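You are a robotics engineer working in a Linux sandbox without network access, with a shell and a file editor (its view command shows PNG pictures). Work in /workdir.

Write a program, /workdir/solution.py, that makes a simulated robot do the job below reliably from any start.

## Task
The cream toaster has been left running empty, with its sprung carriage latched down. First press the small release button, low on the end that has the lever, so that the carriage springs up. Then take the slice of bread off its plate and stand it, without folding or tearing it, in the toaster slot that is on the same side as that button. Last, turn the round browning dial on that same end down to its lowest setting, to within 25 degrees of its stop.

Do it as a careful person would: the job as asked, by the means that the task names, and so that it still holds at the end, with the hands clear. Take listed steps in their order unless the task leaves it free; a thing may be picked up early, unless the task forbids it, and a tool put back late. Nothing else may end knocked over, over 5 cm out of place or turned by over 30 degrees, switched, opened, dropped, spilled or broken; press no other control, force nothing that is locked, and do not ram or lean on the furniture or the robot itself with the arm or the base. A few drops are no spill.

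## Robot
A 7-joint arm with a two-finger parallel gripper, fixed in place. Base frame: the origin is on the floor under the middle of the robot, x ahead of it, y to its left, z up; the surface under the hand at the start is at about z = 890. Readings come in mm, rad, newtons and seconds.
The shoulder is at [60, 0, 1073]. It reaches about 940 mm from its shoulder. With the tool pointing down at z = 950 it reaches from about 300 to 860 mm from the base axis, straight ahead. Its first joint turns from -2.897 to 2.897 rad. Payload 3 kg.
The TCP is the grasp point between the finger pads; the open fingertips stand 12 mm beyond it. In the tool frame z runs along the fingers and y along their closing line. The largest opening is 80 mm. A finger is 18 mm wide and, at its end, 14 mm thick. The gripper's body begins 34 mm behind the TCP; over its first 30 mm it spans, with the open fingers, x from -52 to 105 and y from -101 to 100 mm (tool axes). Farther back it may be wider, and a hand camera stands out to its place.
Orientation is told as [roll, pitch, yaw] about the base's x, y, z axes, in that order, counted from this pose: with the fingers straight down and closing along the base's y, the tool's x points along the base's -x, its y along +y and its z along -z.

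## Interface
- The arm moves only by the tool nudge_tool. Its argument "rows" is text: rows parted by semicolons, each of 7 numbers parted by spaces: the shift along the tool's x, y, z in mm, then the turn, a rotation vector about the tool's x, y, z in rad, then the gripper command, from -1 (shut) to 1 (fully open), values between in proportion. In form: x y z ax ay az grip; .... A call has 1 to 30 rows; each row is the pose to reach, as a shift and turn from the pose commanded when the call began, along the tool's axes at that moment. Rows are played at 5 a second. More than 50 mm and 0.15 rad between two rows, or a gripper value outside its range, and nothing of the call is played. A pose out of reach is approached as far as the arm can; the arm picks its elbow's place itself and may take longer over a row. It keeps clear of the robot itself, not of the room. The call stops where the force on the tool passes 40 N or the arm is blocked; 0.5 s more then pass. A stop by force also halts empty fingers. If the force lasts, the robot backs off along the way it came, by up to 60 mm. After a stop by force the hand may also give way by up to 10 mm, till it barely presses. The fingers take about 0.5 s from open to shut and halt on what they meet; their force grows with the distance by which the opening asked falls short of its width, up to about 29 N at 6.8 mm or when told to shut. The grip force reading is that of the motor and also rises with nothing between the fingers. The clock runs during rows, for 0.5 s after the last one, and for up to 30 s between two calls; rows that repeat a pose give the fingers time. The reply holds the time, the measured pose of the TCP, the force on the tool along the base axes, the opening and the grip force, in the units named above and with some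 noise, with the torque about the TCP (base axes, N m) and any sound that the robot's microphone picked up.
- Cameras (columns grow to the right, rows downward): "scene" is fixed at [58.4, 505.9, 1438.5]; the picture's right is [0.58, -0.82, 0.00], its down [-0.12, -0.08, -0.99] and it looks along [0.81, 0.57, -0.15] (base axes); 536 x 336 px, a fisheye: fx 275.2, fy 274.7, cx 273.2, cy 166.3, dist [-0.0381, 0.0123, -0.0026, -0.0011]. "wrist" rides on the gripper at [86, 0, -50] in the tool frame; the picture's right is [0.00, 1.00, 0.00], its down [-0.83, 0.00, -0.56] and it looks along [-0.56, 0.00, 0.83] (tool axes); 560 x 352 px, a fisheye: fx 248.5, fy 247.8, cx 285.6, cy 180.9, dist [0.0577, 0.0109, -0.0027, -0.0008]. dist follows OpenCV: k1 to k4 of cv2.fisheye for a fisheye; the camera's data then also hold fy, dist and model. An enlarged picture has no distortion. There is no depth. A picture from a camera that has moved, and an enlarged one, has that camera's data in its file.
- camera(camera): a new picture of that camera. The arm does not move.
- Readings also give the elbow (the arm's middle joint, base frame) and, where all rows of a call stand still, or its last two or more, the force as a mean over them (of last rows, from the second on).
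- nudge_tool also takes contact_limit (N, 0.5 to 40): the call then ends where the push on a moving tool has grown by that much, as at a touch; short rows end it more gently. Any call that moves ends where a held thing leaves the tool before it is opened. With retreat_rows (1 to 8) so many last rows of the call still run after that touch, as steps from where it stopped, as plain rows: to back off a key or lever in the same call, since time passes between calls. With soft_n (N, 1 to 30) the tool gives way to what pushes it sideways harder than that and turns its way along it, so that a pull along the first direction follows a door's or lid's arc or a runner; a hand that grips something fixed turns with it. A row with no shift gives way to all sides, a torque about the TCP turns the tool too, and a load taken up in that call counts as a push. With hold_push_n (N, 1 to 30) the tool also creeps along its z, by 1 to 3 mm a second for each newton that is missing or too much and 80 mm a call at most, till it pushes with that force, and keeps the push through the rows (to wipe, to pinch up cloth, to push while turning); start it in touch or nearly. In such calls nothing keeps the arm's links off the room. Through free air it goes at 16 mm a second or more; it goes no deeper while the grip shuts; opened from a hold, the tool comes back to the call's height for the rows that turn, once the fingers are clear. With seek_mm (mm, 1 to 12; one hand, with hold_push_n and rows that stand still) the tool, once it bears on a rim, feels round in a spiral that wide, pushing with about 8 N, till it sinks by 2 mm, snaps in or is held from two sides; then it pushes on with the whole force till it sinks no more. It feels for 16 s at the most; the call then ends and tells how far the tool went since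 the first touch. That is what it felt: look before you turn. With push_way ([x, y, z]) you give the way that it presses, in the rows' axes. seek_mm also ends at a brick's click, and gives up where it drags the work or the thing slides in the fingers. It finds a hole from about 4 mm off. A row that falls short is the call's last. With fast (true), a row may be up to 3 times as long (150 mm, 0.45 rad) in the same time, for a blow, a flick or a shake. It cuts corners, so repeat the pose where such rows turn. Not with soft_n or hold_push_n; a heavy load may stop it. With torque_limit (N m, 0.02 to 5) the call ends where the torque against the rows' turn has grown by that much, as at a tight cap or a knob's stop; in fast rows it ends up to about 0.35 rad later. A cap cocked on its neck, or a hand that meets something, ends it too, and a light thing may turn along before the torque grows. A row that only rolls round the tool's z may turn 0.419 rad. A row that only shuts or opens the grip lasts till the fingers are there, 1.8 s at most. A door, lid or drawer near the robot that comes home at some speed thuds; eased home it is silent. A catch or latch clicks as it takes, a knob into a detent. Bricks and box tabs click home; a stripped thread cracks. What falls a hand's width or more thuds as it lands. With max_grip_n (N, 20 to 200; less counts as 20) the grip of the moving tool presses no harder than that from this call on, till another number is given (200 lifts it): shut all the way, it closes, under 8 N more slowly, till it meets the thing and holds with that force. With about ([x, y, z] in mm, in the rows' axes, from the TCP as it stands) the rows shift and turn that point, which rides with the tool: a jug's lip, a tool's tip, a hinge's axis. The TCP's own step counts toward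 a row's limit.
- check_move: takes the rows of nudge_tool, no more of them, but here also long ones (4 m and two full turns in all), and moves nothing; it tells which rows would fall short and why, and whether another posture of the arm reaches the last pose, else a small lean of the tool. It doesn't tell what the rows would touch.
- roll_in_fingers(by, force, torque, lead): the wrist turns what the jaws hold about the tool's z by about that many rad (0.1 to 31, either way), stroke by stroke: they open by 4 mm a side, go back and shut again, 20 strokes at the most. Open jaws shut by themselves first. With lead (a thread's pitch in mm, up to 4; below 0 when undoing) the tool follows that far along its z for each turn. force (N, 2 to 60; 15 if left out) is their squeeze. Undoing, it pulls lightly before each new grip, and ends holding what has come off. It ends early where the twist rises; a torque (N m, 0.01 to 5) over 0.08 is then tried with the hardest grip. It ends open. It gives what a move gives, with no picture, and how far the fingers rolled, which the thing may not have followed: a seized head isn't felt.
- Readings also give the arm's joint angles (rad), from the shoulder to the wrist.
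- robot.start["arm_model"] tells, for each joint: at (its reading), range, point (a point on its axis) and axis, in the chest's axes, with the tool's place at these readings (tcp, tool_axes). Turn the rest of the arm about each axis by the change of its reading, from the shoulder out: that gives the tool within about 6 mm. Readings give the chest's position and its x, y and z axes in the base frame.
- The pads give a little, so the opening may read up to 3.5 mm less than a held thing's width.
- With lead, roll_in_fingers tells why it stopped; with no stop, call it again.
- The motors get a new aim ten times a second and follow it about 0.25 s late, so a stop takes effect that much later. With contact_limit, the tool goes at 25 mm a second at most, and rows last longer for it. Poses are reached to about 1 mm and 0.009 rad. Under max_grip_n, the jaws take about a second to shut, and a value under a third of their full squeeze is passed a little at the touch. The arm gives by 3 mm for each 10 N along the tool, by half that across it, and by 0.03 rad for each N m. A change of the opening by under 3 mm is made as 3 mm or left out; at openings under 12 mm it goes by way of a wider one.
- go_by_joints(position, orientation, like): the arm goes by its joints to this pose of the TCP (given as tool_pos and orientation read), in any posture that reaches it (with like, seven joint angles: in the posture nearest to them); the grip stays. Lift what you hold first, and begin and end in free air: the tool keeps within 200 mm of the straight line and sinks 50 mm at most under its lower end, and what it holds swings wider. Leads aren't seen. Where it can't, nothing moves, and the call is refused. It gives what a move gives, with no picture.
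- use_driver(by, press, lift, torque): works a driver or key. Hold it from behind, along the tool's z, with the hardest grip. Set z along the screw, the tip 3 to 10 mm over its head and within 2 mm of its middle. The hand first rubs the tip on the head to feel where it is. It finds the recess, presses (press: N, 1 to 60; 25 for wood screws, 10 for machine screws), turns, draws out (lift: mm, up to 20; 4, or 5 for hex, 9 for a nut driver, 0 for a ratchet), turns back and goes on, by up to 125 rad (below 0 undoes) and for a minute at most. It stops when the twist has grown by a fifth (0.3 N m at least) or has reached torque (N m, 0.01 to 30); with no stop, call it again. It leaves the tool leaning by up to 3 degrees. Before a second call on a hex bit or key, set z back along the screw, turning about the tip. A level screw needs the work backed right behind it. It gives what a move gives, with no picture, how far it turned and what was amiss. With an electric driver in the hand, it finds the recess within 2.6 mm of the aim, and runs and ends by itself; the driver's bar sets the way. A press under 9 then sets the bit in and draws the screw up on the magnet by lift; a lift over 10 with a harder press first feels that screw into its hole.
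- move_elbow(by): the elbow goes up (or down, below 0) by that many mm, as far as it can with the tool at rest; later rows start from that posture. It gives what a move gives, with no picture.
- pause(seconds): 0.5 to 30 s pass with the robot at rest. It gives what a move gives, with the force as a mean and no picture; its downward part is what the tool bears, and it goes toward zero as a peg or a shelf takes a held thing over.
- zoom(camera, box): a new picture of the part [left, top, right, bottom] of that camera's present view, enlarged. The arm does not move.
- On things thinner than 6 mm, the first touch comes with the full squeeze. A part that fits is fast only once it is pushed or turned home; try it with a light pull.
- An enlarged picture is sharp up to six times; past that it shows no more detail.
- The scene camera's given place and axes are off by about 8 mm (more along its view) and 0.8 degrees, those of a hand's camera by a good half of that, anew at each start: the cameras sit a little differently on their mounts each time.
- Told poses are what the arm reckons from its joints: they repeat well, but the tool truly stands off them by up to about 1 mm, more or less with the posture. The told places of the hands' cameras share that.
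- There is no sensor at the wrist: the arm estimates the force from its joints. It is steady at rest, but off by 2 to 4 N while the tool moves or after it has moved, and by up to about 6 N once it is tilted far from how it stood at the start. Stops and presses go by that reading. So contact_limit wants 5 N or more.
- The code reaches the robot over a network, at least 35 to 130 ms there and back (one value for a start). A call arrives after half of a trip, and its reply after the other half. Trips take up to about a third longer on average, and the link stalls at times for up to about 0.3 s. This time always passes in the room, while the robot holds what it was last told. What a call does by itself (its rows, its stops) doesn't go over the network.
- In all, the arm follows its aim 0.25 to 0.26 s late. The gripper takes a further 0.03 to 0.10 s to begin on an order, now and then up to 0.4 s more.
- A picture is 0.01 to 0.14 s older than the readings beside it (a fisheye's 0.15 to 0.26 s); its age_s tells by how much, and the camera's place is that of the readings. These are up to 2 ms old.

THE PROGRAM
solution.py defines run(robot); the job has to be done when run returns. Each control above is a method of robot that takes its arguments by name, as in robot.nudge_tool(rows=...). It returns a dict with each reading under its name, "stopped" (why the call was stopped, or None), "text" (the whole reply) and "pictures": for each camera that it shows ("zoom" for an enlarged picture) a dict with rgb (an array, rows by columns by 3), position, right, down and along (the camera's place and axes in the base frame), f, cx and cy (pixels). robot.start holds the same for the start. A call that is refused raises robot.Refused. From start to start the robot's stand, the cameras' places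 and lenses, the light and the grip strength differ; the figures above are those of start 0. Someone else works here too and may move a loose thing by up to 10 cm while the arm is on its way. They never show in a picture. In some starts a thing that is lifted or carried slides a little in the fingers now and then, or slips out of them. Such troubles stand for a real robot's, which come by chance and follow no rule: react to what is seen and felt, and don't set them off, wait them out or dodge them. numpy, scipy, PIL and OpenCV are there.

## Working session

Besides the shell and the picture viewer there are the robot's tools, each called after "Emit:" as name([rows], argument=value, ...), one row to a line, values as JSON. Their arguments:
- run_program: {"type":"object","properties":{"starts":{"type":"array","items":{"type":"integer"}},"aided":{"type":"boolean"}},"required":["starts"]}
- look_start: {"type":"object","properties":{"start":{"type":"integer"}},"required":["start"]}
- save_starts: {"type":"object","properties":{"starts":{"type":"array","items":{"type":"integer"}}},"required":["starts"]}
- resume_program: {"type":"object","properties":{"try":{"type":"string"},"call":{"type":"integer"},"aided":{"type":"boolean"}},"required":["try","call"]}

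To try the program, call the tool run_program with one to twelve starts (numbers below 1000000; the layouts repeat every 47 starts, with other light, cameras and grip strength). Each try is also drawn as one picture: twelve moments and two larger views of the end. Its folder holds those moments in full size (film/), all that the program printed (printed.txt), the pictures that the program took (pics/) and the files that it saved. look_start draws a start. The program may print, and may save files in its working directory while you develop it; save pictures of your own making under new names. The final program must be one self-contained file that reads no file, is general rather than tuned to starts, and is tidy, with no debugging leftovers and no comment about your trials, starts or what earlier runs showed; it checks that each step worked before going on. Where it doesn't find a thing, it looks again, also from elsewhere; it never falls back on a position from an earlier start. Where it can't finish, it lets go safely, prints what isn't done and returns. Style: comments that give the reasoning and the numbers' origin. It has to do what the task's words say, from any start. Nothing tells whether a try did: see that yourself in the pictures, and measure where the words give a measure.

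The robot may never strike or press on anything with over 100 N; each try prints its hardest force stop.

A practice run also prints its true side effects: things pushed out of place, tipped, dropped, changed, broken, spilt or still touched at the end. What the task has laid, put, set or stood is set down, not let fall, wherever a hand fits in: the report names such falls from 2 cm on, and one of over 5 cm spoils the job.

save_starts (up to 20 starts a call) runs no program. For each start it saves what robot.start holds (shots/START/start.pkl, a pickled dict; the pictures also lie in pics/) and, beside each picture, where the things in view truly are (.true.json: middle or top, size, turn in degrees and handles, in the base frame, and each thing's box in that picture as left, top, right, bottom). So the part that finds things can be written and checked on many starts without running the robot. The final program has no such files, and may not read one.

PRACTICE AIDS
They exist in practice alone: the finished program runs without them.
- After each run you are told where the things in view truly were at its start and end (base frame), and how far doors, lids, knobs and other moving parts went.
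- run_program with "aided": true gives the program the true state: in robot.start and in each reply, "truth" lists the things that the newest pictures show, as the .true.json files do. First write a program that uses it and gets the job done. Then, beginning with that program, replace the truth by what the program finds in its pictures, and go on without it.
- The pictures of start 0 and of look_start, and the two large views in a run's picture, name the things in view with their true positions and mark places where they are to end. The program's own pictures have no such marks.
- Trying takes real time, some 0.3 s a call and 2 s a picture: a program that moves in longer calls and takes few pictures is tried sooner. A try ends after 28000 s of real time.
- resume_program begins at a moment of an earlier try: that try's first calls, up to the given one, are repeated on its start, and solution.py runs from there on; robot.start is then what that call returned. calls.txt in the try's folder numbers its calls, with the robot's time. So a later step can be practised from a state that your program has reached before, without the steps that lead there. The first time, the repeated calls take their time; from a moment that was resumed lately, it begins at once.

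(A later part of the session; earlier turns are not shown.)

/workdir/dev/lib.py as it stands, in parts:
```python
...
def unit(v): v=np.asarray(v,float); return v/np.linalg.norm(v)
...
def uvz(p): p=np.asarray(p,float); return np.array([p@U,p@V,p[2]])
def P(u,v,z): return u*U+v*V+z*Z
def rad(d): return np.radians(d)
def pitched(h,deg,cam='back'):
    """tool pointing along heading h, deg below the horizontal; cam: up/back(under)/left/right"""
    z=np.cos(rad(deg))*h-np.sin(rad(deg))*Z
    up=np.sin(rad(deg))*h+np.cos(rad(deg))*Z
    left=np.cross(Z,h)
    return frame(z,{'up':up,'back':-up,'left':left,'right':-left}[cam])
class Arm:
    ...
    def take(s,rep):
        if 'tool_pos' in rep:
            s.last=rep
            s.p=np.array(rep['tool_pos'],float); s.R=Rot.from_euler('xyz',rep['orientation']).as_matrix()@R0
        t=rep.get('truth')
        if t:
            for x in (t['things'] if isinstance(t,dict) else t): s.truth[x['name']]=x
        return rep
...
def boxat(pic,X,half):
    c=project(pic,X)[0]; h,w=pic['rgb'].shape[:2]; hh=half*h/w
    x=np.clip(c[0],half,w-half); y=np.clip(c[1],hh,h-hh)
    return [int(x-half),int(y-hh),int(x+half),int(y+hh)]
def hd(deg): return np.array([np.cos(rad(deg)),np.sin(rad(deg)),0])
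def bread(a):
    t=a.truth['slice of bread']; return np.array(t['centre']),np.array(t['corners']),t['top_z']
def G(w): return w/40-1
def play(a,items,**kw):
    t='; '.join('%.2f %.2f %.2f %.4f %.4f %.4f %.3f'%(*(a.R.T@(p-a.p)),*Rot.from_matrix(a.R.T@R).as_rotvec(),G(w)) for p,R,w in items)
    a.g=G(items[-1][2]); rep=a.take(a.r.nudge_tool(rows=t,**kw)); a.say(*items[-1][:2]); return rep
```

```bash
cd /workdir && cat dev/kin.py dev/mk.sh dev/sheet.py dev/table.py; cat shots/0/pics/000_wrist.true.json | head -c 3000; ls shots/0/pics; python -c "
import pickle
s=pickle.load(open('shots/0/start.pkl','rb'))
print(s.keys()); print(s['arm_model']); print({k:(v if k!='rgb' else v.shape) for k,v in s['pictures']['wrist'].items()}); print(s['text'])"
```

```text
import sys; sys.path.insert(0,'/workdir/dev')
from lib import *
import pickle
M=pickle.load(open('/workdir/shots/0/start.pkl','rb'))['arm_model']
PT=np.array(M['point'])+[0,0,1073]; AX=np.array([unit(a) for a in M['axis']]); AT=np.array(M['at']); RG=np.array(M['range'])
T0=np.array(M['tcp'])+[0,0,1073]; RT=np.array(M['tool_axes']).T
def fk(q):
    R=np.eye(3); t=np.zeros(3); ps=[];ax=[]
    for i in range(7):
        ps.append(R@PT[i]+t); ax.append(R@AX[i])
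        Ri=Rot.from_rotvec(AX[i]*(q[i]-AT[i])).as_matrix()
        t=R@(PT[i]-Ri@PT[i])+t; R=R@Ri
    return R@T0+t,R@RT,np.array(ps),np.array(ax)
def ik(p,R,q,it=60,ref=None):
    q=np.array(q,float)
    for _ in range(it):
        pp,RR,ps,ax=fk(q)
        e=np.r_[(p-pp)/300,Rot.from_matrix(R@RR.T).as_rotvec()]
        if np.linalg.norm(e)<1e-4 and _>3: break
        J=np.vstack([np.cross(ax,pp-ps).T/300,ax.T])
        Ji=J.T@np.linalg.inv(J@J.T+1e-4*np.eye(6))
        m=(q-RG.mean(1))/(RG[:,1]-RG[:,0])*2
        dq=Ji@e+(np.eye(7)-Ji@J)@(-0.1*m**3)*(_<3)
        dq*=min(1,0.3/np.abs(dq).max()); q=np.clip(q+dq,RG[:,0],RG[:,1])
    pp,RR,ps,ax=fk(q)
    return q,np.linalg.norm(p-pp)+300*np.linalg.norm(Rot.from_matrix(R@RR.T).as_rotvec()),ps
def follow(q,p,R):
    p0,Ra,_,_=fk(q); rv=Rot.from_matrix(Ra.T@R).as_rotvec(); n=int(max(2,np.linalg.norm(p-p0)/30,np.linalg.norm(rv)/.1)); worst=0
    for k in range(1,n+1):
        q,e,ps=ik(p0+(p-p0)*k/n,Ra@Rot.from_rotvec(rv*k/n).as_matrix(),q,15); worst=max(worst,e)
    return q,worst,ps
LAY={0:(667,120),1:(567,120),2:(617,20),3:(667,70),4:(617,120),5:(617,70)}
def hd(deg): return np.array([np.cos(rad(deg)),np.sin(rad(deg)),0])
#!/bin/bash
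cat /workdir/dev/lib.py /workdir/dev/$1.py > /workdir/solution.py
import sys
from PIL import Image, ImageDraw
out=sys.argv[1]; cols=int(sys.argv[2]); w=int(sys.argv[3]); fs=sys.argv[4:]
ims=[Image.open(f).convert('RGB') for f in fs]
h=max(int(i.height*w/i.width) for i in ims)
S=Image.new('RGB',(cols*w,h*((len(ims)+cols-1)//cols)))
for k,(i,f) in enumerate(zip(ims,fs)):
    i=i.resize((w,int(i.height*w/i.width)),Image.LANCZOS)
    i=i.point(lambda v:int(255*(v/255)**0.7))
    ImageDraw.Draw(i).text((4,4),f.split('/')[-1],fill=(255,255,0)); S.paste(i,(w*(k%cols),h*(k//cols)))
S.save('/workdir/view/'+out+'.png')
import pickle, json, numpy as np
from PIL import Image, ImageDraw
for s in range(47):
    d=pickle.load(open(f'shots/{s}/start.pkl','rb'))
    T={}
    for c in ('scene','wrist'):
        for t in json.load(open(f'shots/{s}/pics/000_{c}.true.json'))['things']:
            T.setdefault(t['name'],t)
    g=lambda n,k:T.get(n,{}).get(k)
    print(s,'tcp',d['tool_pos'],d['orientation'],'| toaster',g('toaster','centre'),g('toaster','size'),g('toaster','yaw'),'| btn',g('toaster cancel button','handles'),'dial',g('toaster browning dial','handles'),g('toaster browning dial','now'),'| bread',g('slice of bread','centre'),g('slice of bread','top_z'),'plate',g('side plate','centre'),g('side plate','size'))
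    print('     ',[n for n in T if not n.startswith('toaster') and n not in('slice of bread','side plate')])
for k in range(4):
    im=Image.new('RGB',(560*3,352*4))
    for i in range(12):
        s=k*12+i
        if s>46:break
        d=pickle.load(open(f'shots/{s}/start.pkl','rb'))
        p=Image.fromarray(d['pictures']['wrist']['rgb']); ImageDraw.Draw(p).text((5,5),str(s),fill=(255,255,0))
        im.paste(p,(560*(i%3),352*(i//3)))
    im.save(f'view/wrist{k}.png')
{"time_s": 0.0, "things": [{"name": "toaster cancel button", "centre": [343.0, 598.0, 928.0], "handles": [[342.0, 596.0, 928.0]], "moves": "slides", "axis": [0.71, 0.71, 0.0], "now": -0.0, "shut_open": [0.0, 2.0], "box": [417, 94, 428, 104]}, {"name": "slice of bread", "centre": [473.0, 275.0, 903.0], "corners": [[540.0, 286.0, 900.0], [460.0, 342.0, 903.0], [408.0, 254.0, 907.0], [484.0, 207.0, 899.0]], "top_z": 909.0, "box": [152, 131, 232, 208]}, {"name": "toaster browning dial", "centre": [383.0, 553.0, 928.0], "handles": [[382.0, 552.0, 928.0]], "moves": "turns", "axis": [0.71, 0.71, 0.0], "pivot": [387.0, 557.0, 928.0], "now": 100.0, "shut_open": [0.0, 250.0], "box": [375, 117, 396, 136]}, {"name": "toaster lever", "centre": [439.0, 651.0, 941.0], "handles": [[355.0, 567.0, 978.0]], "moves": "slides", "axis": [0.0, 0.0, -1.0], "now": 75.2, "shut_open": [0.0, 76.0], "box": [398, 101, 432, 137]}, {"name": "toaster", "centre": [461.0, 673.0, 985.0], "size": [170.0, 270.0, 190.0], "yaw": -45.0, "tilt": 0, "foot_top_z": [890.0, 1080.0], "box": [358, 77, 548, 316]}, {"name": "side plate", "centre": [474.0, 276.0, 900.0], "size": [200.0, 197.0, 20.0], "yaw": -45.0, "tilt": 0, "foot_top_z": [890.0, 910.0], "box": [134, 112, 254, 223]}, {"name": "lid", "centre": [721.0, 552.0, 1100.0], "size": [32.0, 32.0, 13.0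], "yaw": -45.0, "tilt": 0, "foot_top_z": [1093.0, 1106.0], "box": [349, 352, 370, 365]}, {"name": "sandwich pack cover", "centre": [686.0, 383.0, 939.0], "size": [76.0, 176.0, 80.0], "yaw": -51.0, "tilt": 0, "foot_top_z": [899.0, 979.0], "box": [223, 229, 304, 297]}, {"name": "ham sandwich", "centre": [689.0, 386.0, 916.0], "corners": [[723.0, 443.0, 900.0], [624.0, 364.0, 899.0], [655.0, 326.0, 899.0], [753.0, 406.0, 899.0]], "top_z": 955.0, "box": [236, 236, 295, 287]}, {"name": "still water bottle", "centre": [721.0, 552.0, 996.0], "size": [64.0, 64.0, 213.0], "yaw": -45.0, "tilt": 0, "foot_top_z": [890.0, 1103.0], "box": [325, 256, 378, 357]}, {"name": "sandwich pack", "centre": [689.0, 385.0, 894.0], "size": [70.0, 162.0, 9.0], "yaw": -51.0, "tilt": 0, "foot_top_z": [890.0, 899.0], "box": [228, 231, 302, 279]}]}000_scene.json
000_scene.png
000_scene.true.json
000_wrist.json
000_wrist.png
000_wrist.true.json
dict_keys(['stopped', 'text', 'time', 'tool_pos', 'orientation', 'force', 'wrist_torque', 'grip_width', 'grip_force', 'joint angles', 'elbow', 'chest position', 'chest axes', 'pictures', 'arm_model'])
{'at': [0.93934, -0.12933, 0.0192, 1.96419, 0.00244, 1.30708, 0.95766], 'range': [[-2.86234, 2.86234], [-1.72788, 1.72788], [-2.86234, 2.86234], [0.10472, 3.03687], [-2.86234, 2.86234], [-0.57596, 3.12414], [-3.64774, 2.07694]], 'point': [[60.0, 0.0, 0.0], [60.0, 0.0, 0.0], [35.9, -32.9, 313.4], [83.0, 34.1, 324.0], [308.5, 355.0, 303.4], [308.5, 355.0, 303.4], [359.1, 426.9, 196.3]], 'axis': [[0.0, 0.0, 1.0], [-0.8072, 0.5903, 0.0], [-0.0761, -0.1041, 0.9917], [-0.8183, 0.5748, -0.0025], [0.5554, 0.7895, -0.2611], [-0.8179, 0.5754, -0.0001], [-0.0002, -0.0005, -1.0]], 'slides': [False, False, False, False, False, False, False], 'tcp': [359.1, 426.9, 96.3], 'tool_axes':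 [[-1.0, -0.0001, 0.0002], [-0.0001, 1.0, -0.0005], [-0.0002, -0.0005, -1.0]]}
{'position': array([ 272.4,  427.6, 1220.4]), 'right': array([ 1.3e-03,  1.0e+00, -2.0e-04]), 'down': array([ 0.8267, -0.001 ,  0.5627]), 'along': array([ 5.627e-01, -8.000e-04, -8.267e-01]), 'f': 248.5, 'cx': 285.6, 'cy': 180.9, 'fy': 247.8, 'dist': array([ 0.0577,  0.0109, -0.0027, -0.0008]), 'model': 'fisheye', 'age_s': 0.186, 'rgb': (352, 560, 3)}
time: 0.0
tool_pos: [359.0, 426.9, 1169.0]
orientation: [0.0, 0.0, 0.0]
force: [0.0, 0.0, 0.0]
wrist_torque: [0.0, 0.0, 0.0]
grip_width: 79.9
grip_force: 0.0
joint angles: [0.939, -0.129, 0.019, 1.963, 0.002, 1.307, 0.958]
elbow: [82.9, 33.9, 1396.9]
chest position: [-0.0, 0.1, 1072.9]
chest axes: [[1.0, 0.0, 0.0], [0.0, 1.0, 0.0], [0.0, 0.0, 1.0]]
```

```bash
cd /workdir && ls runs/005_start35 runs/006_start23 && python dev/sheet.py a 3 560 runs/005_start35/w1.png runs/005_start35/plate1.png runs/005_start35/end1.png runs/005_start35/top1.png runs/006_start23/front.png runs/012_start23/d0.png
```

```text
runs/005_start35:
calls.txt
end1.pkl
end1.png
end1z.pkl
end1z.png
film
film.png
hand1.pkl
hand1.png
hand2.pkl
hand2.png
hand3.pkl
hand3.png
hand4.pkl
hand4.png
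hand5.pkl
hand5.png
pics
plate1.pkl
plate1.png
plate1z.pkl
plate1z.png
printed.txt
s0.pkl
s0.png
solution.py
top1.pkl
top1.png
w1.pkl
w1.png
w4.pkl
w4.png

runs/006_start23:
after.pkl
after.png
after_s.pkl
after_s.png
calls.txt
film
film.png
front.pkl
front.png
frontz.pkl
frontz.png
on.pkl
on.png
on_s.pkl
on_s.png
pics
pre.pkl
pre.png
pre_s.pkl
pre_s.png
printed.txt
s0.pkl
s0.png
side.pkl
side.png
side_s.pkl
side_s.png
sidez.pkl
sidez.png
solution.py
```

View /workdir/view/a.png

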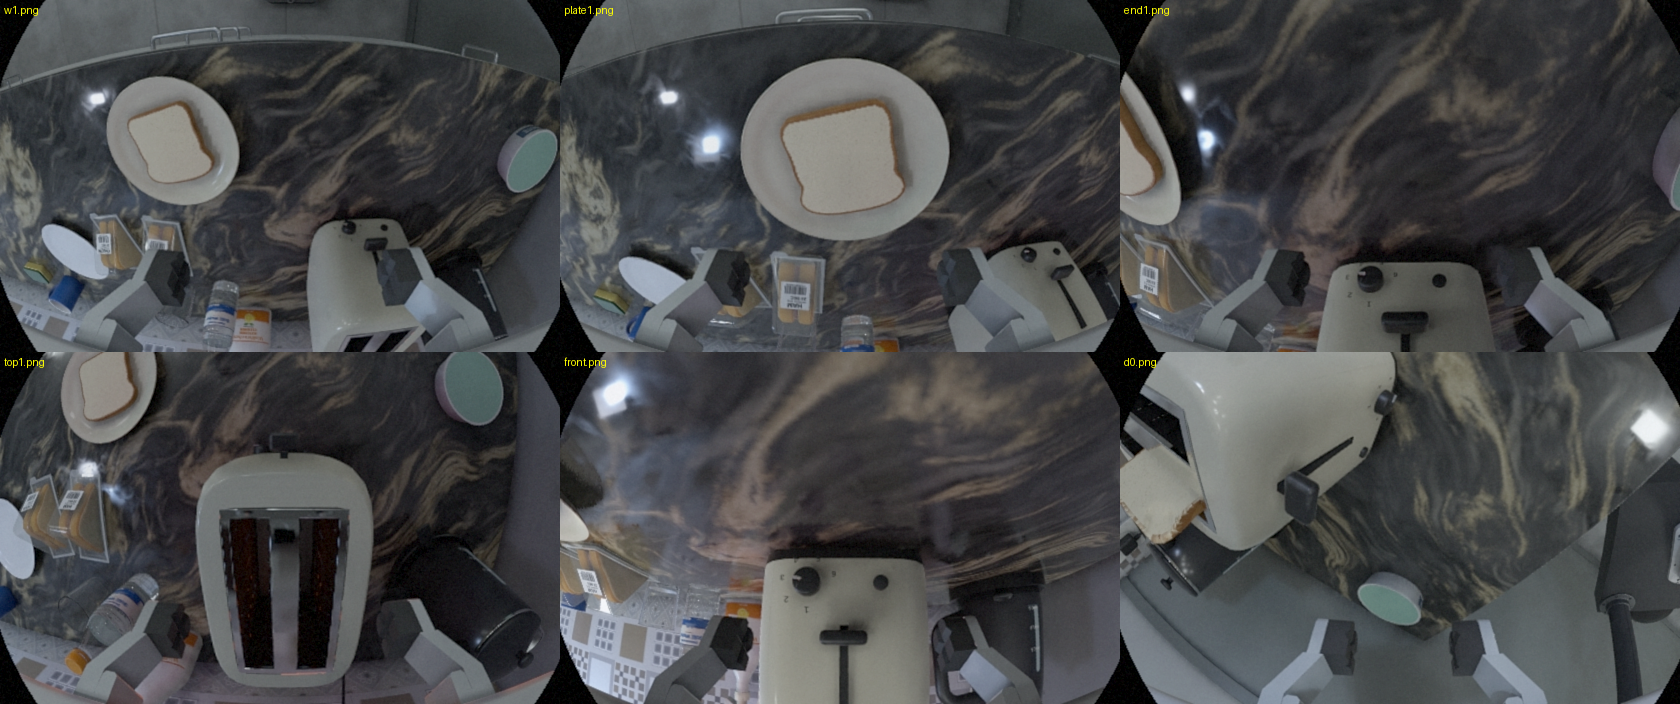

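```bash
cd /workdir && python - <<'E'
import pickle
for s in range(47):
    d=pickle.load(open(f'shots/{s}/start.pkl','rb'))
    import json
    T={}
    for c in ('scene','wrist'):
        for t in json.load(open(f'shots/{s}/pics/000_{c}.true.json'))['things']: T.setdefault(t['name'],t)
    import numpy as np
    c=T.get('toaster',{}).get('centre'); p=T.get('side plate',{}).get('centre')
    uv=None
    if c: uv=(round((c[0]+c[1])/2**.5-135),round((c[1]-c[0])/2**.5-30))
    elif p: uv=(round((p[0]+p[1])/2**.5+137),round((p[1]-p[0])/2**.5+260))
    print(s,uv,d['tool_pos'],d['orientation'],d['joint angles'], round(d['pictures']['wrist']['rgb'].mean()))
E
cat runs/012_start23/calls.txt | head -5 | cut -c1-200
```

```text
0 (667, 120) [359.0, 426.9, 1169.0] [0.0, 0.0, 0.0] [0.939, -0.129, 0.019, 1.963, 0.002, 1.307, 0.958] 65
1 (566, 120) [268.7, 263.9, 1219.7] [0.002, 0.0, 0.0] [0.866, -0.698, 0.026, 2.332, 0.017, 1.508, 0.883] 66
2 (617, 20) [270.8, 348.5, 1238.2] [0.0, 0.0, 0.0] [0.976, -0.471, 0.038, 2.117, 0.017, 1.496, 1.011] 71
3 None [36.8, 520.4, 1152.7] [0.0, 0.0, 0.0] [0.887, -0.166, 0.682, 2.002, 0.108, 1.269, 1.531] 53
4 (617, 120) [252.9, 279.0, 1162.6] [0.0, 0.0, 0.0] [0.29, -0.824, 0.499, 2.463, 0.361, 1.447, 0.597] 56
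5 (617, 70) [337.4, 367.1, 1211.5] [0.0, 0.0, 0.002] [0.885, -0.318, 0.033, 2.051, 0.01, 1.408, 0.915] 52
6 None [-74.8, 462.9, 1207.2] [0.0, 0.0, 0.0] [1.351, -0.281, 0.438, 1.995, 0.12, 1.403, 1.752] 46
7 (566, 120) [18.8, 464.7, 1153.5] [-0.002, 0.002, 0.0] [0.885, -0.387, 0.674, 2.168, 0.25, 1.292, 1.45] 38
8 (617, 20) [359.0, 199.5, 1150.4] [0.0, 0.0, 0.0] [0.539, -0.635, 0.04, 2.464, 0.024, 1.312, 0.565] 52
9 (667, 70) [416.0, 284.0, 1222.5] [0.0, 0.0, 0.0] [0.609, -0.33, 0.054, 2.033, 0.017, 1.438, 0.658] 70
10 (617, 120) [287.1, 480.3, 1149.5] [0.0, 0.002, 0.0] [1.119, -0.093, 0.009, 1.974, 0.002, 1.262, 1.129] 59
11 None [-11.4, 379.9, 1175.8] [-0.002, -0.002, 0.001] [1.18, -0.62, 0.452, 2.328, 0.26, 1.391, 1.508] 59
12 (667, 120) [240.0, 505.3, 1185.4] [0.0, 0.0, 0.0] [1.218, -0.084, 0.01, 1.873, 0.002, 1.353, 1.227] 58
13 None [-35.1, 488.8, 1177.8] [0.0, 0.0, 0.002] [0.883, -0.297, 0.778, 2.016, 0.211, 1.346, 1.59] 55
14 (617, 20) [336.7, 357.9, 1171.2] [0.0, 0.0, 0.002] [0.866, -0.34, 0.04, 2.175, 0.014, 1.307, 0.899] 56
15 (667, 70) [484.0, 273.9, 1199.0] [0.0, 0.0, 0.0] [0.571, -0.182, 0.003, 1.946, 0.0, 1.377, 0.572] 69
16 (617, 121) [210.5, 460.3, 1202.5] [0.0, 0.0, 0.002] [1.229, -0.244, 0.023, 2.002, 0.005, 1.384, 1.25] 44
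17 None [11.8, 411.7, 1178.5] [0.0, 0.0, 0.0] [1.185, -0.508, 0.41, 2.255, 0.199, 1.363, 1.506] 62
18 (667, 120) [275.7, 403.0, 1174.1] [0.0, 0.0, 0.002] [1.044, -0.328, 0.03, 2.154, 0.01, 1.314, 1.068] 47
19 None [-13.5, 396.0, 1216.8] [-0.002, 0.0, 0.002] [1.014, -0.604, 0.553, 2.176, 0.304, 1.499, 1.461] 54
20 (617, 20) [359.8, 317.2, 1247.0] [-0.002, 0.0, 0.0] [0.764, -0.377, 0.04, 2.014, 0.014, 1.506, 0.799] 72
21 (667, 70) [161.7, 513.6, 1148.1] [0.0, 0.0, 0.0] [1.365, -0.117, 0.009, 2.005, 0.0, 1.253, 1.374] 53
22 None [-61.9, 498.4, 1246.6] [0.0, 0.0, 0.002] [0.463, -0.408, 1.1, 1.768, 0.361, 1.566, 1.524] 51
23 (617, 70) [128.3, 537.1, 1160.9] [0.002, 0.0, 0.001] [1.395, -0.068, 0.047, 1.916, 0.003, 1.29, 1.44] 56
24 (667, 120) [249.5, 501.0, 1171.3] [0.0, 0.0, 0.0] [1.203, -0.086, 0.005, 1.911, 0.0, 1.316, 1.208] 57
25 (566, 120) [459.4, 268.0, 1194.7] [0.0, 0.0, 0.0] [0.559, -0.255, 0.028, 2.032, 0.007, 1.365, 0.585] 62
26 (617, 20) [306.0, 402.9, 1152.7] [0.0, 0.0, 0.0] [0.99, -0.276, 0.03, 2.159, 0.009, 1.258, 1.016] 52
27 None [72.3, 539.2, 1145.9] [0.0, 0.0, 0.002] [1.314, -0.07, 0.227, 1.955, 0.016, 1.255, 1.534] 53
28 (617, 120) [247.0, 387.9, 1209.6] [0.0, 0.0, 0.0] [1.056, -0.408, 0.054, 2.138, 0.021, 1.412, 1.101] 53
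29 (617, 70) [208.3, 437.7, 1213.1] [0.002, 0.002, 0.0] [1.223, -0.311, 0.016, 2.04, 0.007, 1.41, 1.239] 49
30 (667, 120) [288.5, 362.9, 1203.9] [0.0, 0.0, 0.0] [0.942, -0.415, 0.054, 2.157, 0.023, 1.398, 0.988] 53
31 (566, 120) [330.5, 264.8, 1253.2] [0.002, 0.0, 0.0] [0.681, -0.553, 0.068, 2.142, 0.037, 1.55, 0.737] 60
32 (617, 20) [313.9, 217.0, 1191.5] [0.0, 0.0, 0.002] [0.712, -0.719, -0.003, 2.416, -0.002, 1.443, 0.709] 63
33 (667, 70) [247.7, 440.1, 1244.2] [0.0, 0.0, 0.0] [1.131, -0.251, 0.031, 1.902, 0.007, 1.492, 1.161] 53
34 None [114.1, 395.1, 1240.2] [0.0, 0.0, 0.002] [1.299, -0.499, 0.103, 2.133, 0.049, 1.506, 1.384] 60
35 (617, 70) [366.4, 92.1, 1164.3] [-0.002, 0.002, 0.002] [0.298, -0.768, -0.005, 2.515, -0.005, 1.396, 0.295] 57
36 (617, 20) [516.5, 43.5, 1213.8] [0.0, 0.0, 0.0] [0.047, -0.321, 0.04, 2.047, 0.014, 1.415, 0.084] 59
37 (667, 70) [456.5, 56.0, 1172.4] [0.0, 0.0, 0.002] [0.101, -0.504, 0.031, 2.311, 0.016, 1.333, 0.124] 60
38 (617, 121) [398.7, 97.2, 1239.8] [0.0, 0.0, 0.002] [0.129, -0.642, 0.105, 2.239, 0.063, 1.543, 0.209] 81
39 (617, 70) [269.4, 382.2, 1211.8] [-0.002, 0.0, 0.0] [1.033, -0.391, 0.031, 2.115, 0.01, 1.417, 1.059] 69
40 (617, 120) [366.0, 305.0, 1237.6] [0.0, 0.0, 0.0] [0.693, -0.398, 0.072, 2.056, 0.028, 1.484, 0.757] 72
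41 None [23.2, 490.0, 1169.9] [0.0, 0.002, 0.0] [0.766, -0.323, 0.773, 2.054, 0.232, 1.328, 1.457] 56
42 (617, 70) [384.0, 385.1, 1242.9] [0.0, 0.0, 0.0] [0.857, -0.176, 0.012, 1.829, 0.002, 1.489, 0.869] 56
43 (617, 70) [394.5, 197.3, 1244.7] [0.0, 0.0, 0.002] [0.442, -0.527, 0.066, 2.143, 0.033, 1.524, 0.497] 66
44 None [8.2, 485.0, 1194.5] [0.0, 0.0, 0.002] [0.737, -0.36, 0.803, 2.005, 0.26, 1.398, 1.461] 57
45 (617, 70) [253.4, 407.4, 1190.3] [0.002, 0.002, 0.0] [1.087, -0.347, 0.033, 2.133, 0.014, 1.356, 1.115] 56
46 (617, 70) [466.9, 171.4, 1146.5] [0.0, 0.0, 0.002] [0.353, -0.368, 0.04, 2.264, 0.016, 1.246, 0.384] 69
1 0.1 s camera
2 2.1 s nudge_tool
3 4.2 s nudge_tool
4 7.9 s nudge_tool
5 8.9 s nudge_tool
```

```bash
cd /workdir && cat > dev/c1.py <<'E'
import pickle
def run(robot):
    a=Arm(robot)
    def snap(n,X=None,half=None,pic=None):
        rep=robot.camera(camera='wrist') if X is None else robot.zoom(camera='wrist',box=boxat(pic,X,half))
        a.take(rep); q=rep['pictures']['wrist' if X is None else 'zoom']
        cv2.imwrite(n+'.png',q['rgb'][:,:,::-1])
        pickle.dump(dict(pic=q,p=a.p,R=a.R,w=a.last['grip_width'],truth=dict(a.truth)),open(n+'.pkl','wb')); return q
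    def go(tag,p=None,R=None,**kw):
        rep=a.go(p,R,quiet=True,**kw)
        e=0 if p is None else np.linalg.norm(a.p-p)
        if tag or e>3 or rep['stopped']: print(tag,'e%.1f'%e,np.round(rep['joint angles'],1).tolist(),'el',uvz(rep['elbow']).round().tolist(),rep['stopped'] or '')
        return rep
    az0=np.degrees(np.arctan2(a.p[1],a.p[0]))
    for k,az in enumerate([az0,az0-40 if az0>50 else az0+40]):
        go('',hd(az)*380+1260*Z,pitched(hd(az),72,'back'),hold=1); snap('s%d'%k)
    o=uvz(a.truth['toaster browning dial']['pivot']); u0,v0=o[:2]
    print('layout',o)
    for k,(dv,yaw) in enumerate([(90,-45),(-90,45)]):
        go('',P(u0-150,v0+30-60+dv,1180),pitched(hd(45+yaw),85,'back'),hold=1); snap('c%d'%k)
    go('top',P(u0+70,v0+30,1220),pitched(U,80,'back'),hold=1); snap('top')
    R=pitched(U,50,'back'); tip=R@np.array([-9,0,12.])
    go('',P(u0-150,v0+30,1180),pitched(U,80,'back'))
    go('',P(u0-130,v0+30,1030),pitched(U,60,'back'),hold=1); snap('f0')
    go('',P(u0-60,v0+30,965),R,hold=1); snap('f1')
    go('',P(u0-25,v0+64,932)-tip,R,g=-1,step=15,hold=3); snap('f2')
    for d in (-10,-6,-4.5,-3.5,-2.5,-1.5):
        rep=go('',P(u0+d,v0+64,929)-tip,R,hold=1,step=5)
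        if 'heard' in rep['text']: break
    go('btn %s'%d,P(u0-60,v0+30,965),R,g=1,hold=2); snap('f3')
    c,cs,top=bread(a); c[2]=0
    d=hd(279); R=pitched(-d,90,'back')
    go('',P(u0-130,v0,1080),pitched(U,80,'back'))
    go('',c-d*20+1080*Z,R,hold=1); pic=snap('p0'); snap('p0z',c+905*Z,120,pic)
    c,cs,top=bread(a); c[2]=0
    go('',c-d*58+975*Z,R,hold=1); snap('p1')
    def zt(s): return np.interp(np.hypot(53,max(0,-s+8)),[58,74,84,94],[896,901,904.5,909])+1.5+12
    go('',c-d*58+930*Z,R)
    go('',c-d*58+zt(-58)*Z,R,step=3,hold=1,contact_limit=6)
    play(a,[(c+d*s+max(zt(s),911)*Z,R,80) for s in np.arange(-54,27,4)],contact_limit=6)
    go('',a.p-4*d)
    go('',c+d*45+1010*Z,R,hold=1); pic=snap('p2'); snap('p2z',c+d*50+905*Z,140,pic)
    pc=np.array(a.truth['side plate']['centre'])*[1,1,0]
    c,cs,top=bread(a); lead=cs[np.argmax(cs@d)]*[1,1,0]
    h=unit((c-lead)*[1,1,0]); over=np.linalg.norm(lead-pc)-100; print('heading %.0f over %.0f'%(np.degrees(np.arctan2(h[1],h[0])),over))
    lead=lead+890*Z+over*h
    def pose(s,ht,w,th=41):
        R=pitched(h,th,'left'); up=np.sin(rad(th))*h+np.cos(rad(th))*Z
        return lead+s*h+ht*Z+up*w/2-12*R[:,2],R,w
    p,R,w=pose(-60,90,80)
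    go('',p+30*Z,pitched(h,90,'left'))
    go('',p,R)
    go('',*pose(-55,28,80)[:2],step=20,hold=1); snap('g0')
    go('',*pose(-48,15,80)[:2],step=4,contact_limit=8,hold=1)
    go('scoop',*pose(-4,15,80)[:2],step=5,contact_limit=8,hold=1); snap('g1')
    play(a,[pose(-4,20,80),pose(-4,25,70),pose(-3,30,58),pose(-1,35,46),pose(2,39,34),pose(4,43,24),pose(6,46,16)]+[pose(6,46,2)]*6); snap('g2')
    go('',a.p+45*Z+30*h,pitched(h,65,'left'),step=15)
    go('',a.p+70*Z+20*h,pitched(h,90,'left'),step=15,hold=2); snap('g3')
    go('',P(u0-100,v0-100,1200),pitched(U,90,'back'),step=25,turn=.1)
    go('',P(u0+20,v0+58,1240),pitched(U,70,'back'),step=25,turn=.1)
    R=pitched(U,52,'back')
    go('hover',P(u0+100,v0+58,1225),R,step=25,turn=.1,hold=2); snap('i0')
    print('w',a.last['grip_width'],a.last['grip_force'],'rel',[(uvz(c-a.p)).round().tolist() for c in bread(a)[1]],uvz(bread(a)[0]-a.p))
    go('',P(u0+100,v0+58,1170),R,step=8,hold=1); snap('i1')
    go('',P(u0+100,v0+58,1130),R,step=8,hold=1); snap('i2')
    print('rel',[(uvz(c)-[u0+135,v0+58,0]).round().tolist() for c in bread(a)[1]])
    go('',g=G(34),hold=3)
    go('',a.p-50*R[:,2],step=10)
    go('',P(u0+50,v0+58,1220),pitched(U,70,'back'),g=1,hold=1); snap('i3')
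    print('rel',[(uvz(c)-[u0+135,v0+58,0]).round().tolist() for c in bread(a)[1]])
    go('',P(u0-150,v0,1200),pitched(U,80,'back'))
    R=pitched(U,50,'back'); tip=R@np.array([-9,0,12.])
    go('',P(u0-130,v0,1030),pitched(U,60,'back'))
    go('',P(u0-55,v0,955),R,hold=1); pic=snap('d0'); c=P(*o); snap('d0z',c-12*U,45,pic)
    def sw(deg,back):
        Q=Rot.from_rotvec(U*rad(deg)).as_matrix(); return c-back*U-Q@tip,Q@R
    go('',*sw(18,25),step=15,g=G(40))
    for k in range(3):
        go('dial',*sw(18,2),step=5,turn=.08,hold=1)
        go('',g=G(18),hold=3)
        play(a,[(*sw(x,2),18) for x in np.linspace(18,-18,10)[1:]]+[(*sw(-18,2),18)],torque_limit=.5)
        go('',g=G(40),hold=2)
        go('',*sw(0,25),step=10,hold=1); pic=snap('d%d'%(k+1)); snap('d%dz'%(k+1),c-12*U,45,pic); print(a.truth['toaster browning dial']['now'])
    go('',P(u0-130,v0,1030),pitched(U,60,'back'))
E
bash dev/mk.sh c1
```

```text
(no output)
```

Emit:
run_program(starts=[0,1,2], aided=true)

```text
start 0: the program ran to its end; ended at 114 s after 89 calls; force stops 0; side effects: none; picture: runs/013_start0/film.png
truly, at the start (base frame, mm): toaster cancel button middle [343.0, 598.0, 928.0], slid to -0.0 (shut 0.0, open 2.0); slice of bread middle [473.0, 275.0, 903.0]; toaster browning dial middle [383.0, 553.0, 928.0], turned to 100.0 degrees (shut 0.0, open 250.0); toaster lever middle [439.0, 651.0, 941.0], slid to 75.2 (shut 0.0, open 76.0); toaster middle [461.0, 673.0, 985.0], turned -45.0 degrees; side plate middle [474.0, 276.0, 900.0], turned -45.0 degrees; lid middle [721.0, 552.0, 1100.0], turned -45.0 degrees; sandwich pack cover middle [686.0, 383.0, 939.0], turned -51.0 degrees; ham sandwich middle [689.0, 386.0, 916.0]; still water bottle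 middle [721.0, 552.0, 996.0], turned -45.0 degrees; sandwich pack middle [689.0, 385.0, 894.0], turned -51.0 degrees
truly, at the end (base frame, mm): toaster cancel button middle [343.0, 598.0, 928.0], slid to -0.0 (shut 0.0, open 2.0); slice of bread middle [427.0, 667.0, 1060.0]; toaster browning dial middle [383.0, 552.0, 928.0], turned to 0.0 degrees (shut 0.0, open 250.0); toaster lever middle [439.0, 651.0, 1016.0], slid to -0.0 (shut 0.0, open 76.0); toaster middle [461.0, 673.0, 985.0], turned -45.0 degrees; side plate middle [474.0, 276.0, 900.0], turned -45.0 degrees; dish paste tub middle [64.0, 700.0, 908.0], turned -45.0 degrees; kettle switch middle [291.0, 817.0, 928.0], turned to 0.0 degrees (shut 0.0, open 14.0); sandwich pack cover middle [686.0, 383.0, 939.0], turned -51.0 degrees; ham sandwich middle [689.0, 386.0, 916.0]; sandwich pack middle [689.0, 385.0, 894.0], turned -51.0 degrees; still water bottle middle [721.0, 552.0, 996.0], turned -45.0 degrees; lid middle [721.0, 552.0, 1100.0], turned -45.0 degrees; kettle middle [342.0, 903.0, 1004.0], turned -45.0 degrees
truly, parts that move: toaster cancel button slides from 0 (shut) to 2 (open) mm: -0 at the start, -0 to 1.3 on the way, -0 at the end; toaster browning dial turns from 0 (shut) to 250 (open) degrees: 100 at the start, -0 to 100 on the way, 0 at the end; toaster lever slides from 0 (shut) to 76 (open) mm: 75.2 at the start, -0 to 75.4 on the way, -0 at the end; kettle switch turns from 0 (shut) to 14 (open) degrees: 0 at the start, 0 to 0 on the way, 0 at the end; kettle lid turns from 0 (shut) to 82 (open) degrees: -0 at the start, -0 to -0 on the way, -0 at the end; spray bottle trigger turns from 0 (shut) to 20 (open) degrees: -0 at the start, -0 to -0 on the way, -0 at the end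; worktop light switch turns from -9 (shut) to 9 (open) degrees: 9 at the start, 9 to 9 on the way, 9 at the end; hood light switch turns from -9 (shut) to 9 (open) degrees: 9 at the start, 9 to 9 on the way, 9 at the end
layout [667.5 120.2 928. ]
top e1.0 [1.1, 0.5, -0.0, 1.1, -0.0, 1.4, 0.3] el [252.0, 19.0, 1316.0] 
btn -2.5 e0.7 [1.0, 0.2, 0.1, 2.3, -1.5, 0.2, 1.6] el [180.0, -14.0, 1368.0] 
t42.5 uvz [ 513.6 -161.4  911.6]  err 0.7 0.006 F [1.3 3.1 0.8] w 79.9 gf 0.1 q [0.68, 0.08, -0.14, 2.44, 0.02, 0.62, -1.21]  
heading 87 over 39
scoop e0.4 [0.8, -0.0, -0.6, 2.6, 1.3, 0.8, -0.7] el [97.0, -87.0, 1392.0] 
t58.7 uvz [ 460.8 -216.1  944.5]  err 0.6 0.002 F [ 0.4 -1.9  0.5] w 3.7 gf 3.1 q [0.75, -0.06, -0.58, 2.58, 1.22, 0.86, -0.75] stopped in row 11: the held thing left the tool; the commanded pose is now the measured one 
hover e0.7 [1.0, 0.3, 0.1, 1.5, -0.3, 0.7, 0.5] el [209.0, 8.0, 1350.0] 
w 3.3 3.3 rel [[92.0, 3.0, -46.0], [90.0, 15.0, -46.0], [-37.0, -3.0, -72.0], [-37.0, -15.0, -72.0]] [ 28.4  -1.3 -64.2]
rel [[57.0, -13.0, 1089.0], [57.0, -1.0, 1088.0], [-73.0, -3.0, 1061.0], [-73.0, -15.0, 1061.0]]
rel [[29.0, -14.0, 1078.0], [28.0, 2.0, 1037.0], [-83.0, -4.0, 1023.0], [-84.0, -16.0, 1058.0]]
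dial e2.1 [-0.1, 0.7, 1.0, 2.1, -2.0, 0.2, 1.9] el [251.0, -170.0, 1290.0] 
t91.8 uvz [650.5 120.7 930.4]  err 1.1 0.007 F [-0.4 -0.7 -2.2] w 22.9 gf 17.3 q [0.2, 0.5, 0.93, 2.13, -1.71, 0.72, 1.47]  
64.0
dial e1.0 [-0.1, 0.7, 1.0, 2.1, -2.0, 0.2, 1.9] el [251.0, -170.0, 1290.0] 
t100.6 uvz [651.  120.8 930.6]  err 0.8 0.007 F [-1.3 -2.8  1.2] w 23.3 gf 22.9 q [0.21, 0.5, 0.93, 2.13, -1.7, 0.73, 1.46]  ['heard: click']
28.1
dial e1.1 [-0.1, 0.7, 1.0, 2.1, -2.0, 0.2, 1.9] el [251.0, -172.0, 1289.0] 
t109.4 uvz [650.6 121.3 931.8]  err 0.6 0.009 F [ 3.2 -1.1  0.9] w 23.3 gf 17.8 q [0.2, 0.5, 0.94, 2.13, -1.7, 0.74, 1.47]  ['heard: click']
0.0

start 1: the program ran to its end; ended at 111 s after 89 calls; force stops 0; side effects: none; picture: runs/013_start1/film.png
truly, at the start (base frame, mm): toaster cancel button middle [272.0, 527.0, 928.0], slid to -0.0 (shut 0.0, open 2.0); slice of bread middle [403.0, 204.0, 903.0]; toaster browning dial middle [312.0, 482.0, 928.0], turned to 100.0 degrees (shut 0.0, open 250.0); side plate middle [403.0, 205.0, 900.0], turned -45.0 degrees; toaster lever middle [368.0, 581.0, 941.0], slid to 75.2 (shut 0.0, open 76.0); toaster middle [390.0, 602.0, 985.0], turned -45.0 degrees
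truly, at the end (base frame, mm): toaster cancel button middle [272.0, 527.0, 928.0], slid to -0.0 (shut 0.0, open 2.0); slice of bread middle [356.0, 598.0, 1060.0]; toaster browning dial middle [312.0, 482.0, 928.0], turned to 0.0 degrees (shut 0.0, open 250.0); toaster lever middle [368.0, 580.0, 1016.0], slid to -0.0 (shut 0.0, open 76.0); toaster middle [390.0, 602.0, 985.0], turned -45.0 degrees; side plate middle [403.0, 205.0, 900.0], turned -45.0 degrees; dish paste tub middle [-7.0, 629.0, 908.0], turned -45.0 degrees; kettle switch middle [220.0, 747.0, 928.0], turned to 0.0 degrees (shut 0.0, open 14.0); sandwich pack cover middle [616.0, 312.0, 939.0], turned -51.0 degrees; ham sandwich middle [618.0, 315.0, 916.0]; sandwich pack middle [619.0, 315.0, 894.0], turned -51.0 degrees; still water bottle middle [651.0, 481.0, 996.0], turned -45.0 degrees; kettle middle [271.0, 832.0, 1004.0], turned -45.0 degrees
truly, parts that move: toaster cancel button slides from 0 (shut) to 2 (open) mm: -0 at the start, -0 to 1.5 on the way, -0 at the end; toaster browning dial turns from 0 (shut) to 250 (open) degrees: 100 at the start, -0 to 100 on the way, 0 at the end; toaster lever slides from 0 (shut) to 76 (open) mm: 75.2 at the start, -0 to 75.4 on the way, -0 at the end; kettle switch turns from 0 (shut) to 14 (open) degrees: 0 at the start, 0 to 0 on the way, 0 at the end; kettle lid turns from 0 (shut) to 82 (open) degrees: -0 at the start, -0 to -0 on the way, -0 at the end; spray bottle trigger turns from 0 (shut) to 20 (open) degrees: -0 at the start, -0 to -0 on the way, -0 at the end; top drawer slides from 0 (shut) to 380 (open) mm: 0 at the start, 0 to 0 on the way, 0 at the end; worktop light switch turns from -9 (shut) to 9 (open) degrees: 9 at the start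, 9 to 9 on the way, 9 at the end
layout [567.1 120.2 928. ]
top e0.9 [1.1, 0.1, -0.0, 1.6, -0.1, 1.3, 0.3] el [149.0, -5.0, 1379.0] 
btn -2.5 e0.5 [0.2, -0.1, 0.9, 2.5, -1.6, 0.1, 1.9] el [102.0, -6.0, 1392.0] 
t40.9 uvz [ 413.4 -161.1  910.3]  err 1.0 0.004 F [1.4 0.6 2.1] w 80.1 gf 0.0 q [1.0, -0.2, -0.55, 2.75, -0.19, 0.57, -1.12]  
heading 87 over 37
scoop e0.8 [1.1, -0.6, -1.2, 2.9, 0.5, 0.5, -0.4] el [-86.0, -171.0, 1344.0] 
t56.9 uvz [ 361.1 -215.   944.9]  err 1.0 0.008 F [ 4.   0.4 -0.2] w 3.7 gf 5.3 q [1.07, -0.64, -1.17, 2.88, 0.51, 0.57, -0.4] stopped in row 10: the held thing left the tool; the commanded pose is now the measured one 
hover e0.3 [1.0, -0.0, 0.2, 1.9, -0.4, 0.6, 0.6] el [119.0, -13.0, 1389.0] 
w 3.2 4.1 rel [[86.0, -4.0, -17.0], [89.0, 8.0, -39.0], [-37.0, 1.0, -65.0], [-35.0, -11.0, -65.0]] [ 27.1  -0.1 -46.2]
rel [[52.0, -4.0, 1110.0], [52.0, 8.0, 1089.0], [-73.0, -0.0, 1066.0], [-71.0, -11.0, 1066.0]]
rel [[30.0, -15.0, 1078.0], [30.0, 4.0, 1038.0], [-83.0, -0.0, 1030.0], [-84.0, -14.0, 1093.0]]
dial e1.4 [-1.2, -0.3, 2.1, 2.6, -0.7, -0.6, 1.1] el [168.0, 64.0, 1355.0] 
t89.0 uvz [549.9 121.1 931.4]  err 0.6 0.004 F [-1.1 -2.1  0.7] w 23.0 gf 19.4 q [-0.58, -0.62, 1.72, 2.57, -0.5, -0.08, 0.94]  
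63.8
dial e0.8 [-1.2, -0.3, 2.2, 2.6, -0.7, -0.6, 1.1] el [170.0, 62.0, 1355.0] 
t97.7 uvz [550.1 120.6 930.7]  err 1.0 0.005 F [ 0.4 -4.2  2.6] w 23.1 gf 19.9 q [-0.58, -0.62, 1.72, 2.57, -0.47, -0.08, 0.93]  ['heard: click']
27.8
dial e0.7 [-1.2, -0.3, 2.2, 2.6, -0.7, -0.6, 1.1] el [169.0, 62.0, 1355.0] 
t106.9 uvz [549.9 121.  931. ]  err 0.7 0.010 F [ 4.3 -4.3  3. ] w 23.1 gf 21.0 q [-0.58, -0.62, 1.73, 2.58, -0.46, -0.09, 0.92]  ['heard: click']
0.0

start 2: the program ran to its end; ended at 115 s after 88 calls; force stops 0; side effects: none; picture: runs/013_start2/film.png
truly, at the start (base frame, mm): slice of bread middle [509.0, 169.0, 903.0]; left toaster slot top [477.0, 587.0, 935.0], turned 45.0 degrees; toaster browning dial middle [418.0, 447.0, 928.0], turned to 100.0 degrees (shut 0.0, open 250.0); toaster middle [496.0, 567.0, 985.0], turned -45.0 degrees; toaster lever middle [474.0, 545.0, 941.0], slid to 75.2 (shut 0.0, open 76.0); dish paste tub middle [99.0, 594.0, 908.0], turned -45.0 degrees
truly, at the end (base frame, mm): toaster cancel button middle [378.0, 491.0, 928.0], slid to -0.0 (shut 0.0, open 2.0); slice of bread middle [463.0, 561.0, 1060.0]; left toaster slot top [476.0, 586.0, 1010.0], turned 45.0 degrees; toaster browning dial middle [418.0, 446.0, 928.0], turned to 0.0 degrees (shut 0.0, open 250.0); toaster lever middle [474.0, 545.0, 1016.0], slid to -0.0 (shut 0.0, open 76.0); toaster middle [496.0, 567.0, 985.0], turned -45.0 degrees; side plate middle [509.0, 170.0, 900.0], turned -45.0 degrees; dish paste tub middle [99.0, 594.0, 908.0], turned -45.0 degrees; kettle switch middle [326.0, 711.0, 928.0], turned to 0.0 degrees (shut 0.0, open 14.0); sandwich pack cover middle [722.0, 277.0, 939.0], turned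 -51.0 degrees; ham sandwich middle [724.0, 280.0, 916.0]; sandwich pack middle [725.0, 279.0, 894.0], turned -51.0 degrees; still water bottle middle [757.0, 445.0, 996.0], turned -45.0 degrees; lid middle [757.0, 445.0, 1100.0], turned -45.0 degrees; kettle middle [377.0, 797.0, 1004.0], turned -45.0 degrees
truly, parts that move: toaster browning dial turns from 0 (shut) to 250 (open) degrees: 100 at the start, -0 to 100 on the way, 0 at the end; toaster lever slides from 0 (shut) to 76 (open) mm: 75.2 at the start, -0 to 75.4 on the way, -0 at the end; toaster cancel button slides from 0 (shut) to 2 (open) mm: -0 at the start, -0 to -0 on the way, -0 at the end; kettle switch turns from 0 (shut) to 14 (open) degrees: 0 at the start, 0 to 0 on the way, 0 at the end; kettle lid turns from 0 (shut) to 82 (open) degrees: -0 at the start, -0 to -0 on the way, -0 at the end; spray bottle trigger turns from 0 (shut) to 20 (open) degrees: -0 at the start, -0 to -0 on the way, -0 at the end; worktop light switch turns from -9 (shut) to 9 (open) degrees: 9 at the start, 9 to 9 on the way, 9 at the end; hood light switch turns from -9 (shut) to 9 (open) degrees: 9 at the start, 9 to 9 on the way, 9 at the end
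layout [618.   19.8 928. ]
top e1.0 [1.1, 0.2, -0.2, 1.5, 0.0, 1.3, 0.1] el [180.0, -13.0, 1368.0] 
btn -3.5 e0.5 [0.3, 0.1, 0.5, 2.4, -1.9, 0.0, 1.9] el [139.0, -48.0, 1385.0] 
t40.4 uvz [ 464.5 -261.4  911.9]  err 1.0 0.010 F [ 1.2  0.5 -0.5] w 79.8 gf 0.2 q [0.77, 0.06, -0.46, 2.47, 0.05, 0.63, -1.46]  
heading 88 over 39
scoop e0.2 [0.7, 0.1, -0.8, 2.5, 1.1, 1.1, -0.8] el [117.0, -107.0, 1385.0] 
t56.6 uvz [ 412.5 -316.9  944.9]  err 0.7 0.006 F [-1.1 -0.3 -2.6] w 3.4 gf 5.6 q [0.7, 0.07, -0.83, 2.44, 1.07, 1.11, -0.83] stopped in row 10: the held thing left the tool; the commanded pose is now the measured one 
hover e0.6 [1.0, 0.1, -0.0, 1.8, -0.2, 0.6, 0.3] el [141.0, -23.0, 1384.0] 
w 3.1 4.1 rel [[93.0, -5.0, -43.0], [91.0, 7.0, -44.0], [-36.0, -1.0, -74.0], [-35.0, -13.0, -74.0]] [ 29.1  -3.9 -63.7]
rel [[57.0, -13.0, 1092.0], [57.0, -1.0, 1091.0], [-73.0, -3.0, 1059.0], [-73.0, -14.0, 1060.0]]
rel [[29.0, -14.0, 1078.0], [29.0, -0.0, 1045.0], [-84.0, -3.0, 1077.0], [-84.0, -16.0, 1031.0]]
dial e0.8 [-2.0, -0.3, 2.6, 2.4, -1.0, -0.6, 1.2] el [217.0, -15.0, 1347.0] 
t89.7 uvz [601.   20.7 932. ]  err 0.9 0.004 F [-3.3 -1.   5.2] w 22.9 gf 39.6 q [-0.99, -0.57, 1.87, 2.52, -0.43, -0.24, 0.66]  
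63.3
dial e0.9 [-1.9, -0.4, 2.6, 2.4, -1.0, -0.6, 1.2] el [219.0, -12.0, 1346.0] 
t98.9 uvz [601.9  20.2 931. ]  err 0.8 0.004 F [ 2.8 -1.8 -0.5] w 23.1 gf 39.0 q [-0.99, -0.58, 1.87, 2.52, -0.44, -0.24, 0.68]  ['heard: click']
27.4
dial e0.7 [-2.0, -0.3, 2.6, 2.4, -1.0, -0.5, 1.2] el [217.0, -15.0, 1347.0] 
t108.9 uvz [600.8  21.4 932.3]  err 1.3 0.019 F [-0.7 -1.6 -2.1] w 23.1 gf 40.1 q [-1.0, -0.55, 1.88, 2.52, -0.42, -0.23, 0.66]  ['heard: click']
0.0
```

```bash
cd /workdir
d=runs/013_start0; python dev/sheet.py a 4 480 $d/{s0,s1,c0,c1,top,f0,f1,f2,f3,p0,p1,p2,g0,g1,g2,g3,i0,i1,i2,i3}.png
```

```text
(no output)
```

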